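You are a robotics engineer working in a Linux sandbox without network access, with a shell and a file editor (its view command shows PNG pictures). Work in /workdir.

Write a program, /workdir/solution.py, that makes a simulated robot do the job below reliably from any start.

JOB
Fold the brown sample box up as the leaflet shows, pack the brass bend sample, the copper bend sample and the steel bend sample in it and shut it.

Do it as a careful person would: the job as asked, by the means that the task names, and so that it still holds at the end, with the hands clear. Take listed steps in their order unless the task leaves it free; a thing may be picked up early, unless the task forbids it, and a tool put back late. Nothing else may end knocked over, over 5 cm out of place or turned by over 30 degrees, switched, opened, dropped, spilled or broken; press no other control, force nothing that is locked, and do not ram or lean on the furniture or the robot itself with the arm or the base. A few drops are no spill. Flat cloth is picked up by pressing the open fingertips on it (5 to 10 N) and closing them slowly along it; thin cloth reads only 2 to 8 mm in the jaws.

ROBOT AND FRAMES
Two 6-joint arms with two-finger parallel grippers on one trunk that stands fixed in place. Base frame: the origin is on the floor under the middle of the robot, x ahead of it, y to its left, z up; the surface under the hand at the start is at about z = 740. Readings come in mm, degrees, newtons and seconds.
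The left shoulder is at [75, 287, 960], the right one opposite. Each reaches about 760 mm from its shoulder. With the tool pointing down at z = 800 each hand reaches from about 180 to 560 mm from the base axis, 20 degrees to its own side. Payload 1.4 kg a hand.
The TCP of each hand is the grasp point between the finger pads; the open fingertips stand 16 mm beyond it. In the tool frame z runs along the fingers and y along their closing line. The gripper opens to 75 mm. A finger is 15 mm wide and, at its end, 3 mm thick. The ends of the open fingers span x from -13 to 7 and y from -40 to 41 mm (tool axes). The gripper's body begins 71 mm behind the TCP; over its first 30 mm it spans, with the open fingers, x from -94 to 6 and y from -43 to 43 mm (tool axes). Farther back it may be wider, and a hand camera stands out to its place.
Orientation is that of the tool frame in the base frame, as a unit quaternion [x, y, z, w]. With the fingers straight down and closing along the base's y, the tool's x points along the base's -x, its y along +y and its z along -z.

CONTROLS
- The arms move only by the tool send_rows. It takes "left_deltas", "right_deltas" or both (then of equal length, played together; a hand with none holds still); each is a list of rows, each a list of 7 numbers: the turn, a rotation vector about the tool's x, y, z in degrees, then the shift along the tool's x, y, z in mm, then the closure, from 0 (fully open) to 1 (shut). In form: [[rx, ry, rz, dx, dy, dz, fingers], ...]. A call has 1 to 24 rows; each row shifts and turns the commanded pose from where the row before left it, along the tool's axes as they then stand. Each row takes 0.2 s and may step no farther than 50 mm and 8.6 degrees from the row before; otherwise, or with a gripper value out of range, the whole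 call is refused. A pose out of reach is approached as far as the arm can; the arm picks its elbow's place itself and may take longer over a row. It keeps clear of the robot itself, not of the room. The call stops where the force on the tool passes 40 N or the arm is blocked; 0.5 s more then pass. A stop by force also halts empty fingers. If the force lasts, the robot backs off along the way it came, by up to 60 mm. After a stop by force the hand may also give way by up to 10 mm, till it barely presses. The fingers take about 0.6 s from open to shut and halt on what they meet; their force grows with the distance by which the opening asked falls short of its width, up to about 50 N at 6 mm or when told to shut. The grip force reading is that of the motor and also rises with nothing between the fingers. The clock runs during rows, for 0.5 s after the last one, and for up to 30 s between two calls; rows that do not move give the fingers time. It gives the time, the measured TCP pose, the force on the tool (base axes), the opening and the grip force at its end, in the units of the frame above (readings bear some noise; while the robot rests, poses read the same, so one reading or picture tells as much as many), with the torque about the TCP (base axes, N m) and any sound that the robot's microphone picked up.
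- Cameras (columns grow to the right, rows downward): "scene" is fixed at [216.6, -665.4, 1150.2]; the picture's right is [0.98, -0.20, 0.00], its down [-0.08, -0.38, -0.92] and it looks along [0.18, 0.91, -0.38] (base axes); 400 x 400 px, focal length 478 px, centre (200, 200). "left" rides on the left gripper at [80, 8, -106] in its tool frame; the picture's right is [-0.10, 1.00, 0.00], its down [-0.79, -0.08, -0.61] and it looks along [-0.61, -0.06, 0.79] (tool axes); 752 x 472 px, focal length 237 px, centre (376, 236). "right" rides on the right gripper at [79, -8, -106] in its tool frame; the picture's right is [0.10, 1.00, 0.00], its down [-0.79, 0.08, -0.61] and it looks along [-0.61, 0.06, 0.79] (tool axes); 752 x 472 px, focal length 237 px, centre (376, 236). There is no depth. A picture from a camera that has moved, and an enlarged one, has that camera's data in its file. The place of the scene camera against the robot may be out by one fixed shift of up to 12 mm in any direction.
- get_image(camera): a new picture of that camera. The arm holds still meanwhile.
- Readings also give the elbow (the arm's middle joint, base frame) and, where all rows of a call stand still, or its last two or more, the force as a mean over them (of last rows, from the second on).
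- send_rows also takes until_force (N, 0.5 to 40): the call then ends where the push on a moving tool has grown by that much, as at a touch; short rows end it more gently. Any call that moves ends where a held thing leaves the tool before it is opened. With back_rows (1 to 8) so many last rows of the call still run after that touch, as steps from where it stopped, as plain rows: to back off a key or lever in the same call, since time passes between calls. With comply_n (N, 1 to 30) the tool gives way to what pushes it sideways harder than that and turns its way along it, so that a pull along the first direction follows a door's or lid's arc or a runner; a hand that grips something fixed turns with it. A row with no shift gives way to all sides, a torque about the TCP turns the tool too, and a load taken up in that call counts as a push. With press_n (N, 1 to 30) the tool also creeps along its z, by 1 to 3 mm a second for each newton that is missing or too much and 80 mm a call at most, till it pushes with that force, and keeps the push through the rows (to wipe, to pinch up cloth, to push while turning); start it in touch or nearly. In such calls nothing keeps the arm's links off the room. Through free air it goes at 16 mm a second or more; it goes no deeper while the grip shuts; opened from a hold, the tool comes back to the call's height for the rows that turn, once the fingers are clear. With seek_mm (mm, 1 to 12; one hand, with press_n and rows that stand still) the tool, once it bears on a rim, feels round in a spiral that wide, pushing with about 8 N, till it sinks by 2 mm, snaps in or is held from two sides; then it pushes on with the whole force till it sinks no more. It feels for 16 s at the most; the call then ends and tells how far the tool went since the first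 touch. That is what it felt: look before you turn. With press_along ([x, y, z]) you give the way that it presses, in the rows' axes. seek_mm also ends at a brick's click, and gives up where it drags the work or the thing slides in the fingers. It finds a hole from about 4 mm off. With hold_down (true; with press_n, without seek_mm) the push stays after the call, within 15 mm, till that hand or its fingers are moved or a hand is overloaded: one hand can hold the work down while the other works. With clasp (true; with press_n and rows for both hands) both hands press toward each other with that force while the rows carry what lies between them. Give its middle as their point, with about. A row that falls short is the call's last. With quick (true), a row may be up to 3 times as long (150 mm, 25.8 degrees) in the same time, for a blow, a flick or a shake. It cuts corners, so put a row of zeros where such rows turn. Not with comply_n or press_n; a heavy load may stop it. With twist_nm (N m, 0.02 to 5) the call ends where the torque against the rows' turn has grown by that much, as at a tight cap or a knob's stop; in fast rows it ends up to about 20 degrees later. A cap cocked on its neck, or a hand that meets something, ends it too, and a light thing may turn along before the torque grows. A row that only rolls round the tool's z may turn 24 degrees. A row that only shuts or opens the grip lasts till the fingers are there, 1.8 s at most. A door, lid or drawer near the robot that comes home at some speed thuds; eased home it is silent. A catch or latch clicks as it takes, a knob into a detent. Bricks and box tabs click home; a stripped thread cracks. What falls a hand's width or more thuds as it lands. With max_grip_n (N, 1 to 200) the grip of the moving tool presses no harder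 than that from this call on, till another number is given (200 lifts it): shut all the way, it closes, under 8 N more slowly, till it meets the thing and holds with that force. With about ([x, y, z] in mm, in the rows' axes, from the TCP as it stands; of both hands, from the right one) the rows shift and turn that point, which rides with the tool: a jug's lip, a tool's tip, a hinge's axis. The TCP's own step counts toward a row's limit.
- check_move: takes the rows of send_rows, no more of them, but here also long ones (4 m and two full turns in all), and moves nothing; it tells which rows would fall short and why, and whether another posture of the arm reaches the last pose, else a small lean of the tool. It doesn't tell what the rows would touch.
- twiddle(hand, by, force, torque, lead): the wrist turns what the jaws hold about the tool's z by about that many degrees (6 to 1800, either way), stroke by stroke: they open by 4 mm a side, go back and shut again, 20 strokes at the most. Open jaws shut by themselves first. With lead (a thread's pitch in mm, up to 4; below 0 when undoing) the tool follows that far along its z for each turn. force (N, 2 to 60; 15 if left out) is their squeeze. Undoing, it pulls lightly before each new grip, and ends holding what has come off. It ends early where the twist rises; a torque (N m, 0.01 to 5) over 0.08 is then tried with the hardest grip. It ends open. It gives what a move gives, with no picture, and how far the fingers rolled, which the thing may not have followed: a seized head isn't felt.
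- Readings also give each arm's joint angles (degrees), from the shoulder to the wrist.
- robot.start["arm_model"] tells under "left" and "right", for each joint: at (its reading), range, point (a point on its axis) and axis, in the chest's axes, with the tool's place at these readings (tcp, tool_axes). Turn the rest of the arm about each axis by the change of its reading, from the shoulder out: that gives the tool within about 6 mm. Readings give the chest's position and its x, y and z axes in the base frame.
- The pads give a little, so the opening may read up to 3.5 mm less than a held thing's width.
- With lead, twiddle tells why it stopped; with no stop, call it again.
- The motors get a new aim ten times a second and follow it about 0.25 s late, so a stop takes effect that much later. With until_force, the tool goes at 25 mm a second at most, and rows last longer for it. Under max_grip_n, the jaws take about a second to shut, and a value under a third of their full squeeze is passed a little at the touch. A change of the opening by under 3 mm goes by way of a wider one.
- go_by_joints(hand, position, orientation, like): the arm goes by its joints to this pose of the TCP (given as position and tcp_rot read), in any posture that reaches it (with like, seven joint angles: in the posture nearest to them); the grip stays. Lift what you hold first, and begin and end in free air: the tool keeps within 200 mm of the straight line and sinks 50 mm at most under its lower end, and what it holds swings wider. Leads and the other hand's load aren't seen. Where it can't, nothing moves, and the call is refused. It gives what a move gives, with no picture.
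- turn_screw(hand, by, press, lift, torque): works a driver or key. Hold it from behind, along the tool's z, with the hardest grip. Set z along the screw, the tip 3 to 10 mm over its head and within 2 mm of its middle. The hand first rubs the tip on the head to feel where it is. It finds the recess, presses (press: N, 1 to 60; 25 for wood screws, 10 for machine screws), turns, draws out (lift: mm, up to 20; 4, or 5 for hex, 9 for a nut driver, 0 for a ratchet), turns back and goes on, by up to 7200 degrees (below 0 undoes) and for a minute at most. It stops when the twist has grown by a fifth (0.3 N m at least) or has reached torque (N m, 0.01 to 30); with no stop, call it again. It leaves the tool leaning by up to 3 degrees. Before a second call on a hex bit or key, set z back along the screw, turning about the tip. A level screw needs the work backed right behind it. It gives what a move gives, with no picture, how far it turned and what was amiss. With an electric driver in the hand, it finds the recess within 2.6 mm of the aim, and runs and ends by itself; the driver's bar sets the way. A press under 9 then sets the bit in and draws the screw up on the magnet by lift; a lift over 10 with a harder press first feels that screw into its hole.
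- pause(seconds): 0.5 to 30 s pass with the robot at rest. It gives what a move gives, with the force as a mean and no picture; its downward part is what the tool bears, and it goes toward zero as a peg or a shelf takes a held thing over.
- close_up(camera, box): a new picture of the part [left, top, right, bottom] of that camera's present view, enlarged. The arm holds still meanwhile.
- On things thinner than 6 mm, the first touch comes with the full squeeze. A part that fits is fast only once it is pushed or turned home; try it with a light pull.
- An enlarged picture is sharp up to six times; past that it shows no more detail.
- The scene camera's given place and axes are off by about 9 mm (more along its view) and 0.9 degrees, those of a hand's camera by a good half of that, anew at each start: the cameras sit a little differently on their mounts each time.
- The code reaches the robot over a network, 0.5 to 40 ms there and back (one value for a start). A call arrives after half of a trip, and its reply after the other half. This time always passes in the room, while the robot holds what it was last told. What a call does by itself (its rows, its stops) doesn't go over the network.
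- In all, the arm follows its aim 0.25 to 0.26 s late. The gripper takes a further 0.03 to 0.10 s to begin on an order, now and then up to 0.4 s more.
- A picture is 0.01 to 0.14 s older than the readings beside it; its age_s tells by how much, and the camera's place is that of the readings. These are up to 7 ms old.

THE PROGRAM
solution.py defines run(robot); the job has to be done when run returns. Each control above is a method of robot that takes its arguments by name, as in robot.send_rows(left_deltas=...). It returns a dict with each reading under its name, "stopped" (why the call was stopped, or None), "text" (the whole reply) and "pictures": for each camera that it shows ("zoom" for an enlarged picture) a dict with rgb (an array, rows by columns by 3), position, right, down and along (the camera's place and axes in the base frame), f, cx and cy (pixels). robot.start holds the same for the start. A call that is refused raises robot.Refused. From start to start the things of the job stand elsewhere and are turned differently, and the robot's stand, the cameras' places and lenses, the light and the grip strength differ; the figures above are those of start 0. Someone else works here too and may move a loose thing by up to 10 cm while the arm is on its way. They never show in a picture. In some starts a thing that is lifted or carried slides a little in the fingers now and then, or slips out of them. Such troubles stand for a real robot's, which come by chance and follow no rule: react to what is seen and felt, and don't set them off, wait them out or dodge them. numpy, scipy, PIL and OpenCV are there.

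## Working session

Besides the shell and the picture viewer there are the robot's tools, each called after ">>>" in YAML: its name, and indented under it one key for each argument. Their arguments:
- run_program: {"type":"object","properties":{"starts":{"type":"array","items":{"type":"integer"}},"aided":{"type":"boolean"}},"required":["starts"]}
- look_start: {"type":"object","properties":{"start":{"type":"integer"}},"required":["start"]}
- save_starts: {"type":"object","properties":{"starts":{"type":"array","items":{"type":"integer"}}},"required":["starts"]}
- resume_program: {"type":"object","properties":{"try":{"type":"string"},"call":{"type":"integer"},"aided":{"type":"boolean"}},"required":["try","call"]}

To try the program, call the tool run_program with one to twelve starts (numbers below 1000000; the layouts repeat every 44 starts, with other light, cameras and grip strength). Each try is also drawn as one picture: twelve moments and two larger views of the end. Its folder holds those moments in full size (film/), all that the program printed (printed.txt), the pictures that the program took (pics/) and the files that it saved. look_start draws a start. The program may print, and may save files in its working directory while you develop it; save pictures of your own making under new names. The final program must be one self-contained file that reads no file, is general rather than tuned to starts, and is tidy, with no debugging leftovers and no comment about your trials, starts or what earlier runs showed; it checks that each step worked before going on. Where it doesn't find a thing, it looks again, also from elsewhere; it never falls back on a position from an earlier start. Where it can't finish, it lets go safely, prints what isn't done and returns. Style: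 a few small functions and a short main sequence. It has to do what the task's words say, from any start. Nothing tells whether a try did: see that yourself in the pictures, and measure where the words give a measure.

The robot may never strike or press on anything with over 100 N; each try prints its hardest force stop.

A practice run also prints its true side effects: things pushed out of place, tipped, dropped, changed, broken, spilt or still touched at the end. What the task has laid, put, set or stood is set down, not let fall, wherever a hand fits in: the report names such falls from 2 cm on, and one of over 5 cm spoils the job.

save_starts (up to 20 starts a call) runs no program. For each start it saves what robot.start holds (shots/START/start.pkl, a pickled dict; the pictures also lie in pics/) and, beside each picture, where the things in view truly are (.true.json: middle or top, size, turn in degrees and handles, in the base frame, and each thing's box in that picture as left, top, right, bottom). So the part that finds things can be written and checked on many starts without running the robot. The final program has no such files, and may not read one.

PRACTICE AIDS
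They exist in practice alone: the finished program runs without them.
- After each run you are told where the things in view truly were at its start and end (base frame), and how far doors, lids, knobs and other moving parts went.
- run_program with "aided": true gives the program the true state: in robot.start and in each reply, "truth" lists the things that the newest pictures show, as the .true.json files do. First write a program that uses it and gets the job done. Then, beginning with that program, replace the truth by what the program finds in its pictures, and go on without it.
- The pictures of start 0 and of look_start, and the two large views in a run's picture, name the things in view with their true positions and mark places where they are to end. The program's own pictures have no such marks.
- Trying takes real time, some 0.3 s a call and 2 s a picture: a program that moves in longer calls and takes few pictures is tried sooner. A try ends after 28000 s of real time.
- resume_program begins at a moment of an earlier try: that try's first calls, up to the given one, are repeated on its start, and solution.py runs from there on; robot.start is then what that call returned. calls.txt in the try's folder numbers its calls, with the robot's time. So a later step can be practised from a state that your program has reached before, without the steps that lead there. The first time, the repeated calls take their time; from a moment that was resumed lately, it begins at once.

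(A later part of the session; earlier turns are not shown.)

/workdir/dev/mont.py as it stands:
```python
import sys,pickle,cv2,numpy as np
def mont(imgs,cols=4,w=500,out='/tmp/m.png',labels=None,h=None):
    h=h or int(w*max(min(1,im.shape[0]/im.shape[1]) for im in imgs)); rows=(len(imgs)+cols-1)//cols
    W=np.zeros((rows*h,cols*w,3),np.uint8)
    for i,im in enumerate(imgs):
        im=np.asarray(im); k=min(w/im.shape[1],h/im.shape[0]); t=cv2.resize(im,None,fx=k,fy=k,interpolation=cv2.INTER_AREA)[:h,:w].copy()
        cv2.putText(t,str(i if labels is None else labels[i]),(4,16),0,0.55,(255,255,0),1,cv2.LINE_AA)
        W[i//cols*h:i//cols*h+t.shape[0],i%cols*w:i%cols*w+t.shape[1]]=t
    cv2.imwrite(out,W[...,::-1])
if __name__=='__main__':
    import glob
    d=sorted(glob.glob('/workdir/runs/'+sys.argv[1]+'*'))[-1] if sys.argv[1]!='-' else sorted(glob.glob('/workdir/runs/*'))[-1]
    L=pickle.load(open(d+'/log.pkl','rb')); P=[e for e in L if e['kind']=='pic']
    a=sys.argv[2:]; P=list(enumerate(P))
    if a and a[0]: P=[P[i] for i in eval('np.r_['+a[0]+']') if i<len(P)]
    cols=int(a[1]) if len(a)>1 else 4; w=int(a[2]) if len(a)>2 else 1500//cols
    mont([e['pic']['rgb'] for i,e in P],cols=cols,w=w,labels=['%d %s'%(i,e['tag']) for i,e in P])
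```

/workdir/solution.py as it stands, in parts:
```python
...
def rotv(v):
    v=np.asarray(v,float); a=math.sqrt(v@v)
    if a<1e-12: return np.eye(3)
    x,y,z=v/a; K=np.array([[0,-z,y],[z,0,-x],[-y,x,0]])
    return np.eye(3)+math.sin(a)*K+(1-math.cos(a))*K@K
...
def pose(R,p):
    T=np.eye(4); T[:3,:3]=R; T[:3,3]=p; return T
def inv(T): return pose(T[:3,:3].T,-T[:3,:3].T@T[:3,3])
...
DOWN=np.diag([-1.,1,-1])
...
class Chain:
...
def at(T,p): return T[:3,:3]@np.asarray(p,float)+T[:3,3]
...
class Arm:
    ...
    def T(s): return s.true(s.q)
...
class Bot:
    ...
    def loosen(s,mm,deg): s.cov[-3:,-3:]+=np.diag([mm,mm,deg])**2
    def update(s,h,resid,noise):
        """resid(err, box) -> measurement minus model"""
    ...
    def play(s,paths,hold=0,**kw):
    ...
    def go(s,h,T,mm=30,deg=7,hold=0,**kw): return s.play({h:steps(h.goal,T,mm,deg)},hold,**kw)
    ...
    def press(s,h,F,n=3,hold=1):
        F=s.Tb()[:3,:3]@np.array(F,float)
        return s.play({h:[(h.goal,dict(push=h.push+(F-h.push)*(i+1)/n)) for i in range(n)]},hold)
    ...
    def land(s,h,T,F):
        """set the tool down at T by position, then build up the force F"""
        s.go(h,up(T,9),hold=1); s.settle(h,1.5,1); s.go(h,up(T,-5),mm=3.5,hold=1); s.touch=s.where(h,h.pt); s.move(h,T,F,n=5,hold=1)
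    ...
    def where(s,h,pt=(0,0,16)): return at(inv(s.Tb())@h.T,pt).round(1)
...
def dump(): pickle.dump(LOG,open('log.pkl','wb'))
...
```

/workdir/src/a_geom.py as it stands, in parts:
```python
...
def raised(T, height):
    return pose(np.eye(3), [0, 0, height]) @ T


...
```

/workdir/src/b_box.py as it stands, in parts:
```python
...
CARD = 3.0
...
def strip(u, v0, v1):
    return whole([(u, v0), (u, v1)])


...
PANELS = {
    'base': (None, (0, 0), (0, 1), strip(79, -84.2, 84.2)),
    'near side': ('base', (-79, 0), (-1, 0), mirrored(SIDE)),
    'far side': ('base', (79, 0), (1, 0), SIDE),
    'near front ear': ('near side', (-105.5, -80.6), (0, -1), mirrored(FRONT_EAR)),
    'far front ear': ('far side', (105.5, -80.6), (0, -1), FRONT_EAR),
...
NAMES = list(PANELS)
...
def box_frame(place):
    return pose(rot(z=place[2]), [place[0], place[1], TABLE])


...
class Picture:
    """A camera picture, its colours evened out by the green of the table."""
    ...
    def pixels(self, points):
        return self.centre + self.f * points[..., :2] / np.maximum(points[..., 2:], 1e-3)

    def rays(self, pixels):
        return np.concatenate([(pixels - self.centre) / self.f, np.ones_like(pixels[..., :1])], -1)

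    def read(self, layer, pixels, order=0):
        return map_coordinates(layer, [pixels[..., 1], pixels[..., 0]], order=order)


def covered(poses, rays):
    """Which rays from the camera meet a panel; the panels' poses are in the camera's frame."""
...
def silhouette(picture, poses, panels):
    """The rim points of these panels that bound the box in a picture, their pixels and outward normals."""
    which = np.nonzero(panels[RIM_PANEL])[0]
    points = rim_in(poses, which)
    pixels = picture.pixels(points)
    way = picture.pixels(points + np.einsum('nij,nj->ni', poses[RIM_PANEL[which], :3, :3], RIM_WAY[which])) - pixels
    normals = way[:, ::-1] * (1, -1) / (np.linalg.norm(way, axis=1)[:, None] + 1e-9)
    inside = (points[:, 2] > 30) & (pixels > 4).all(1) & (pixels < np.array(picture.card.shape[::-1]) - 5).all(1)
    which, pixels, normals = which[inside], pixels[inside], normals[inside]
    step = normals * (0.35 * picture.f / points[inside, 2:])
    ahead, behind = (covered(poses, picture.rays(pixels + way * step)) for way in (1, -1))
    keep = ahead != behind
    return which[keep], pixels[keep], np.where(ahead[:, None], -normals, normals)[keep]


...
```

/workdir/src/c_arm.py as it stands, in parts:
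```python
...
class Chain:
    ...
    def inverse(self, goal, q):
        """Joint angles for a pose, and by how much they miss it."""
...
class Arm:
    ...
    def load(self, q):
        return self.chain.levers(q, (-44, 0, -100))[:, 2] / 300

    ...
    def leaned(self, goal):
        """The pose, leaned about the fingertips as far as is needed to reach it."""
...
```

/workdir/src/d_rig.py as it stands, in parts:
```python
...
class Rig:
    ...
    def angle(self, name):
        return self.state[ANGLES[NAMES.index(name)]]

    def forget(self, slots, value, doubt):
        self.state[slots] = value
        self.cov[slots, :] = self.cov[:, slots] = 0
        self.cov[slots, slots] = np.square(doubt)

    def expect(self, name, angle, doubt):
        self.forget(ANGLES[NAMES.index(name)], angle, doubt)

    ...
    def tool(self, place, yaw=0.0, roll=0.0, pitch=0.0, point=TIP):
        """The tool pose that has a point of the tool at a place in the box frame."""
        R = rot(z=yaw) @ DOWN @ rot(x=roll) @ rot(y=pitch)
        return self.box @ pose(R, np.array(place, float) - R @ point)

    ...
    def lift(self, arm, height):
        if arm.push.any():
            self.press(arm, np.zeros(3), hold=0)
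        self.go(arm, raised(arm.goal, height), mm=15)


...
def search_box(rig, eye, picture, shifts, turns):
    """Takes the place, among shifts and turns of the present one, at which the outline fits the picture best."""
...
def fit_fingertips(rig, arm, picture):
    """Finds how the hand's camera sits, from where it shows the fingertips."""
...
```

View /tmp/m.png

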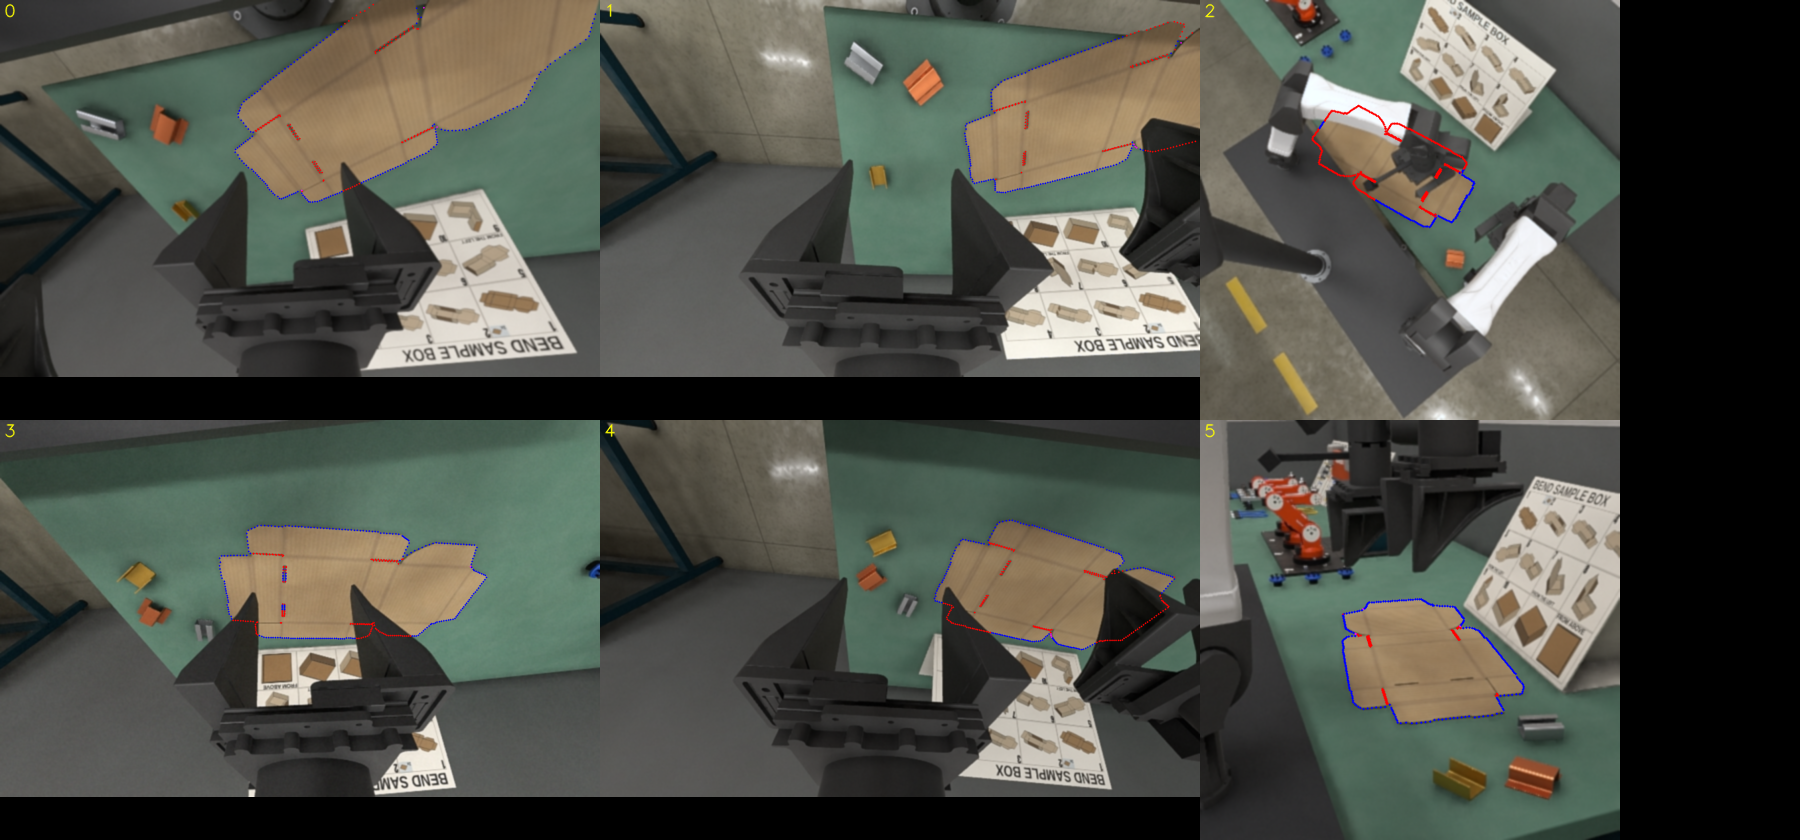

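```bash
cd /workdir; python3 - <<'E'
import re
p='src/b_box.py'; s=open(p).read()
s=s.replace("""    keep = ahead != behind
    return which[keep], pixels[keep], np.where(ahead[:, None], -normals, normals)[keep]
""","""    normals[ahead] *= -1
    keep = (ahead != behind) & ~covered(poses, picture.rays(pixels + 4.5 * normals))
    return which[keep], pixels[keep], normals[keep]
""")
open(p,'w').write(s)
E
cat > src/e_steps.py <<'E'


# ---------------------------------------------------------------- steps

def look(rig, arm, goal=None, ranges=None):
    """Takes a picture, from a new pose if one is given, and fits the estimate to it."""
    if goal is not None:
        rig.go(arm, goal, hold=2)
    picture = rig.picture(arm)
    if arm.gap > 73:
        arm.brightest = np.maximum(arm.brightest, picture.rgb[..., :2].max(2))
    state, cov = rig.state.copy(), rig.cov.copy()
    good, bad = fit_box(rig, arm, picture, ranges)
    if good < 3 * bad + 20:
        rig.state[:], rig.cov = state, cov
        search_box(rig, arm, picture, [np.arange(-120, 121, 8)] * 2, np.arange(-40, 41, 4))
        rig.forget(PLACE, rig.state[PLACE], (15, 15, 5))
        good, bad = fit_box(rig, arm, picture, ranges, (20, 12, 8, 5, 3, 2))
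    return picture


def park(rig, arm):
    way = 1 if arm is rig.left else -1
    rig.go(arm, pose(DOWN, [300, 330 * way, 950]), mm=40)


def find_box(rig):
    picture = Picture(rig.robot.start['pictures']['left'])
    rig.state[PLACE] = (400, 120, 15)
    search_box(rig, rig.left, picture, (np.arange(-200, 201, 16), np.arange(-250, 251, 16)), np.arange(-90, 91, 6))
    for eye in (rig.left, rig.right):
        fit_box(rig, eye, Picture(rig.robot.start['pictures'][eye.name]), reaches=(20, 12, 8, 5, 3, 2))


def calibrate(rig, arm, views):
    """Learns an arm's errors from pictures of the blank."""
    for place, *turns in views:
        picture = look(rig, arm, arm.leaned(rig.tool(place, *turns)))
    fit_fingertips(rig, arm, picture)


def drag(rig, arm, target):
    """Slides the blank under two pressed fingertips."""
    grip = arm.leaned(rig.tool((0, 0, CARD), -60))
    rig.go(arm, raised(grip, 35))
    rig.land(arm, grip, (0, 0, -12))
    way = rig.box[:2, :2].T @ (target - rig.state[PLACE])[:2]
    rig.press(arm, np.r_[6 * way / max(np.linalg.norm(way), 20), -12])
    rig.go(arm, box_frame(target) @ inv(rig.box) @ grip, mm=6, degrees=2, hold=2)
    rig.state[PLACE] = target
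    rig.loosen(20, 8)
    rig.lift(arm, 30)
    look(rig, arm, arm.leaned(rig.tool((-10, 60, 110), -60)))


# flap: its width, and the tool's yaw for pinching it
FLAPS = {'near side': (51.4, -90), 'far side': (51.4, -90), 'near wing': (43.4, -90), 'far wing': (43.4, -90),
         'tuck': (41.6, 0), 'inner wall': (48.5, 0)}
PRESS = 22.0


def pinch(rig, arm, name, most=30.0, fold=145.0):
    """Bends a flap up with one hand.

    The inner fingertip stands on the card inside the crease; the outer finger closes on the flap's edge,
    and the hand rolls about the inner tip. The crease keeps a part of each bend.
    """
    width, yaw = FLAPS[name]
    _, hinge, outward, _ = PANELS[name]
    start = max(rig.angle(name), 0)
    way = -np.sign(np.dot(outward, (-sin(yaw), cos(yaw))))
    clear = 11 if start < 6 else 8
    inset = 77.5 - clear - width * cos(start) - 1.5 * sin(start)
    anchor = np.r_[np.subtract(hinge, np.multiply(outward, inset)), CARD]

    def step(roll, gap, **changes):
        point = vec(0, way * (gap / 2 + 2.5), 16)
        return rig.tool(anchor, yaw, way * roll, 0, point), dict(point=point, **changes)

    def narrowest(roll):
        if roll < most:
            return inset * cos(roll) + 0.15 * width
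        return max((1.5 + inset * sin(fold) + 1.5 * cos(fold)) / sin(fold - roll) - 2.5, 12)

    roll = -1.3 if start < 6 else 0.0
    goal, changes = step(roll, 75)
    arm.point, arm.opening = changes['point'], 75
    rig.land(arm, goal, (0, 0, -PRESS))
    note('pinch', rig, arm, name, 'land')
    rig.play({arm: [step(roll, gap, opening=75 - clear - 7) for gap in np.linspace(75, 75 - clear, 4)[1:]]}, 2, max_grip_n=9.5)
    note('pinch', rig, arm, name, 'shut')
    for _ in range(10):
        gap, new = arm.gap, min(roll + 8.0, most)
        opening = max(gap - 9, narrowest(new))
        opening = opening if opening < arm.opening - 3.2 else arm.opening
        rig.play({arm: [step(r, gap - 2, opening=opening) for r in np.linspace(roll, new, 4)[1:]]},
                 max_grip_n=max(9.5 - PRESS / 2 * sin(roll / 2 + new / 2), 3) + 3 * (gap < 0.3 * width + inset * cos(new)))
        note('pinch', rig, arm, name, '')
        done, roll = roll == most and arm.gap > gap - 2, new
        if done or start < 25 and (roll == most or arm.grip < 1):
            break
    gaps = np.linspace(arm.gap, 75, 5)[1:]
    rig.play({arm: [step(r, gap, opening=75) for r, gap in zip(np.linspace(roll, 0, 9)[1:], np.r_[gaps, [75] * 4])]})
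    rig.lift(arm, 20 + width * sin(min(start + 40, 80)))
    arm.point = TIP
    rig.loosen(3, 1)
    view = np.r_[np.subtract(hinge, np.multiply(outward, 40)) + 40 * vec(-cos(yaw), -sin(yaw)), 85]
    look(rig, arm, rig.tool(view, yaw), {name: (max(start - 8, 0), min(start + 50, 88))})
    note('pinch', rig, arm, name, 'end')
E
cat > dev/hooks.py <<'E'


# ================================================================ development only
import pickle, time
np.set_printoptions(precision=1, suppress=True, linewidth=220)
TRUE = {'near': 'left', 'far': 'right'}
def true_name(n): return 'brown sample box ' + {'tuck': 'lid flap', 'near wing': 'left lid wing', 'far wing': 'right lid wing'}.get(n, ' '.join(TRUE.get(w, w) for w in n.split()))
class Spy:
    def __init__(s, robot):
        s.r, s.start, s.Refused, s.calls, s.log, s.rig, s.last, s.truth = robot, robot.start, robot.Refused, 0, [], None, robot.start, {}
        s.truth.update({t['name']: t for t in robot.start.get('truth') or []})
    def __getattr__(s, n):
        def call(**k):
            r = getattr(s.r, n)(**k); s.calls += 1
            if n == 'check_move': return r
            s.truth.update({t['name']: t for t in r.get('truth') or []})
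            e = dict(kind=n, call=s.calls, state=s.rig.state.copy(), opt={a: b for a, b in k.items() if 'deltas' not in a}, true={a: s.truth[true_name(a)]['now'] for a in NAMES[1:] if true_name(a) in s.truth}, tbox=s.truth.get('brown sample box'))
            if n in ('get_image', 'close_up'):
                p = dict(list(r['pictures'].values())[0]); p['rgb'] = cv2.imencode('.jpg', p['rgb'], [cv2.IMWRITE_JPEG_QUALITY, 96, cv2.IMWRITE_JPEG_SAMPLING_FACTOR, 0x111111])[1]; e['pic'] = p; e['cov'] = s.rig.cov.astype(np.float32)
            else:
                s.last = r
                odd = [(a, v) for a, v in r.items() if not a.startswith(('left_', 'right_', 'chest', 'clock', 'text', 'truth', 'pictures')) and 'allow' not in a and 'so far' not in a and v]
                if odd: print('!!', r['clock'], odd)
            e['r'] = {a: v for a, v in s.last.items() if a not in ('pictures', 'text', 'truth', 'arm_model')}
            e['arms'] = {h.name: dict(goal=h.goal, point=h.point, push=h.push, ordered=h.ordered, opening=h.opening) for h in (s.rig.left, s.rig.right)}
            s.log.append(e); return r
        return call
    def now(s, n): return s.truth.get(true_name(n), {}).get('now', np.nan)
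def ab(n): return ''.join(w[0] for w in n.split()).upper()
def angles(rig, least=1.5): return ' '.join('%s=%.0f' % (ab(n), rig.robot.now(n)) for n in NAMES[1:] if abs(rig.robot.now(n)) > least)
LINE = []
def note(what, rig, arm, name, tag):
    z = (inv(rig.box) @ arm.pose)[:3, 2]
    if tag == 'land': LINE[:] = ['%.0f %s %.0f' % (rig.robot.last['clock'], name, rig.robot.now(name))]
    elif tag == 'end':
        print(*LINE, '-> %.0f (seen %.0f)' % (rig.robot.now(name), rig.angle(name)), rig.state[PLACE].round().astype(int))
    else: LINE.append('g%.0f/%.0fN:%.0f' % (arm.gap, arm.grip, rig.robot.now(name)))
_fit_box = fit_box
def fit_box(rig, eye, picture, *a, **k):
    before = (inv(rig.box) @ eye.pose)[:3, 3] if hasattr(eye, 'pose') else 0
    r = _fit_box(rig, eye, picture, *a, **k)
    if hasattr(eye, 'pose') and (VERBOSE or r[0] < 3 * r[1] + 20): print('  look', eye.name, r, (inv(rig.box) @ eye.pose)[:3, 3] - before, rig.state[PLACE])
    return r
VERBOSE = False
def ckpt(rig, name):
    spy = rig.robot; rig.robot = None; pickle.dump((rig, spy.calls, spy.truth), open(name + '.ck', 'wb')) if False else None
    d = {k: (v if k not in ('left', 'right', 'scene') else None) for k, v in vars(rig).items()}
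    arms = {h.name: {k: v for k, v in vars(h).items() if k not in ('chain', 'state')} for h in (rig.left, rig.right)}
    start = {k: v for k, v in (rig.first if hasattr(rig, 'first') else spy.start).items()}
    d.pop('first', None); pickle.dump((d, arms, spy.calls, spy.truth, start), open(name + '.ck', 'wb')); rig.robot = spy; print('CKPT', name, spy.calls)
def begin(robot, path=None):
    spy = Spy(robot)
    if path:
        d, arms, spy.calls, spy.truth, start = pickle.load(open('/workdir/runs/' + path + '.ck', 'rb')); spy.start = start
    rig = Rig(spy); spy.rig = rig; rig.first = spy.start
    if path:
        rig.state[:] = d.pop('state'); vars(rig).update({k: v for k, v in d.items() if v is not None})
        for h in (rig.left, rig.right): vars(h).update(arms[h.name])
    return rig
def guarded(rig, f):
    import traceback
    try: f(rig)
    except Trouble as e: print('TROUBLE', rig.robot.last['clock'], e, traceback.format_exc().split('\n')[3::2][-6:-2] and [l.strip().split(', ', 1)[-1] for l in traceback.format_exc().split('\n') if l.strip().startswith('File')][1:4])
    finally: pickle.dump(dict(log=rig.robot.log, start=rig.first), open('log.pkl', 'wb'))
def rep(rig, arm, tag=''):
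    print('%.0f' % rig.robot.last['clock'], tag, arm.name[0], rig.where(arm), 'F', -(np.array(rig.robot.last[arm.name + '_ft_force']) @ rig.box[:3, :3]).round(), 'g%.0f/%.0f' % (arm.gap, arm.grip), angles(rig))
def peek(rig, half=150, c=(0, 0, 30)):
    p = rig.scene.picture; X = at(inv(p.given) @ rig.box, c); x = p.pixels(X); k = half * p.f / X[2]
    rig.picture(rig.scene, [int(np.clip(v, 0, 400)) for v in (x[0] - k, x[1] - k, x[0] + k, x[1] + k)])
E
cat > dev/x1.py <<'E'
LEFT_VIEWS = [((-20, 0, 130), 0, 0, 10), ((-20, 60, 70), -90, 15, 0), ((20, 40, 70), -90, -20, -10), ((0, 230, 70), -80, 0, 0), ((0, 200, 70), 0, -15, 10)]
def job(rig):
    L = rig.left
    find_box(rig); park(rig, rig.right); calibrate(rig, L, LEFT_VIEWS)
    target = vec(np.clip(rig.state[60], 355, 390), 115, 0); out = [rig.state[PLACE].round()]
    for _ in range(3):
        d = abs(rig.state[PLACE] - target)
        if max(d[:2]) < 15 and d[2] < 6: break
        drag(rig, L, target); out.append(rig.state[PLACE].round())
    print('drag', *out); ckpt(rig, 'placed')
    for name, n in (('near side', 6), ('far side', 6), ('far wing', 2), ('near wing', 2), ('tuck', 2)):
        for _ in range(n):
            pinch(rig, L, name, 26 if name == 'near side' else 30)
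            if rig.angle(name) > 70: break
def run(robot): guarded(begin(robot), job)
E
cat > dev/mk2 <<'E'
cd /workdir; cat src/[a-y]_*.py dev/hooks.py dev/$1.py > solution.py; python3 -m py_compile solution.py; [ -n "$2" ] && python3 dev/mock2.py $2 | cut -c1-200 | head -${3:-15}
E
cat > dev/mock2.py <<'E'
import sys,pickle,json,numpy as np,os
os.chdir('/tmp')
G={}; exec(open('/workdir/solution.py').read(),G); globals().update({k:v for k,v in G.items() if not k.startswith('__')})
s=sys.argv[1]; st=pickle.load(open(f'/workdir/shots/{s}/start.pkl','rb'))
class M:
    Refused=Exception
    def __init__(s): s.start=st; s.r={k:v for k,v in st.items() if k in('stopped','clock') or k.startswith(('left_','right_'))}; s.ch={h:Chain(st['arm_model'][h],vec(0,0,960)) for h in('left','right')}; s.T={h:pose(Rotation.from_quat(st[h+'_tcp_rot']).as_matrix(),st[h+'_position']) for h in s.ch}
    def check_move(s,**k): return dict(text='ok')
    def send_rows(s,**k):
        for h in s.ch:
            for row in k.get(h+'_deltas',[]):
                s.T[h]=s.T[h]@pose(rotv(np.radians(row[:3])),row[3:6]); a=np.array(s.r[h+'_joint angles'],float)
                q,e=s.ch[h].inverse(s.T[h],np.radians(a[JOINTS])); a[JOINTS]=np.degrees(q); s.r[h+'_joint angles']=a
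                s.r[h+'_position']=s.T[h][:3,3]; s.r[h+'_tcp_rot']=Rotation.from_matrix(s.T[h][:3,:3]).as_quat(); s.r[h+'_finger_gap']=75*(1-row[6]); s.r[h+'_gripper_force']=5
        s.r['clock']+=.5+.2*max(len(v) for n,v in k.items() if 'deltas' in n); return dict(s.r)
    def pause(s,seconds): return dict(s.r)
def look(rig,arm,goal=None,ranges=None):
    if goal is not None: rig.go(arm,goal,hold=2)
    for n,(a,b) in (ranges or {}).items(): rig.expect(n,a+.6*(b-a),1)
G['look']=look
for n in('fit_fingertips','peek'): G[n]=lambda *a,**k:None
Rig.settle=lambda *a,**k:None
m=M(); run(m); print('time',m.r['clock'])
E
sh dev/mk2 x1 8 40
```

```text
drag [384. 142. -10.] [384. 115.   0.]
CKPT placed 30
34 near side nan g57/5N:nan g48/5N:nan g39/5N:nan g30/5N:nan g21/5N:nan -> nan (seen 30) [384 115   0]
51 near side nan g60/5N:nan g51/5N:nan g42/5N:nan g33/5N:nan g24/5N:nan g15/5N:nan g15/5N:nan -> nan (seen 57) [384 115   0]
70 near side nan g60/5N:nan g51/5N:nan g46/5N:nan g46/5N:nan g37/5N:nan g28/5N:nan g24/5N:nan g24/5N:nan -> nan (seen 72) [384 115   0]
91 far side nan g57/5N:nan g48/5N:nan g39/5N:nan g30/5N:nan g21/5N:nan -> nan (seen 30) [384 115   0]
108 far side nan g60/5N:nan g51/5N:nan g42/5N:nan g33/5N:nan g24/5N:nan g15/5N:nan g15/5N:nan -> nan (seen 57) [384 115   0]
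127 far side nan g60/5N:nan g51/5N:nan g46/5N:nan g46/5N:nan g37/5N:nan g28/5N:nan g23/5N:nan g23/5N:nan -> nan (seen 72) [384 115   0]
148 far wing nan g57/5N:nan g48/5N:nan g39/5N:nan g30/5N:nan g21/5N:nan -> nan (seen 30) [384 115   0]
165 far wing nan g60/5N:nan g51/5N:nan g42/5N:nan g35/5N:nan g26/5N:nan g18/5N:nan g18/5N:nan -> nan (seen 57) [384 115   0]
185 near wing nan g57/5N:nan g48/5N:nan g39/5N:nan g30/5N:nan g21/5N:nan -> nan (seen 30) [384 115   0]
202 near wing nan g60/5N:nan g51/5N:nan g42/5N:nan g35/5N:nan g26/5N:nan g18/5N:nan g18/5N:nan -> nan (seen 57) [384 115   0]
223 tuck nan g57/5N:nan g48/5N:nan g39/5N:nan g30/5N:nan g21/5N:nan -> nan (seen 30) [384 115   0]
240 tuck nan g60/5N:nan g51/5N:nan g42/5N:nan g36/5N:nan g27/5N:nan g19/5N:nan g19/5N:nan -> nan (seen 57) [384 115   0]
time 254.69999999999968
```

```bash
cd /workdir; python3 - <<'E'
p='src/e_steps.py'; s=open(p).read()
s=s.replace("""    rig.land(arm, goal, (0, 0, -PRESS))
""","""    rig.go(arm, raised(goal, 75))
    rig.land(arm, goal, (0, 0, -PRESS))
""")
open(p,'w').write(s)
E
sh dev/mk2 x1
```

```text
(no output)
```

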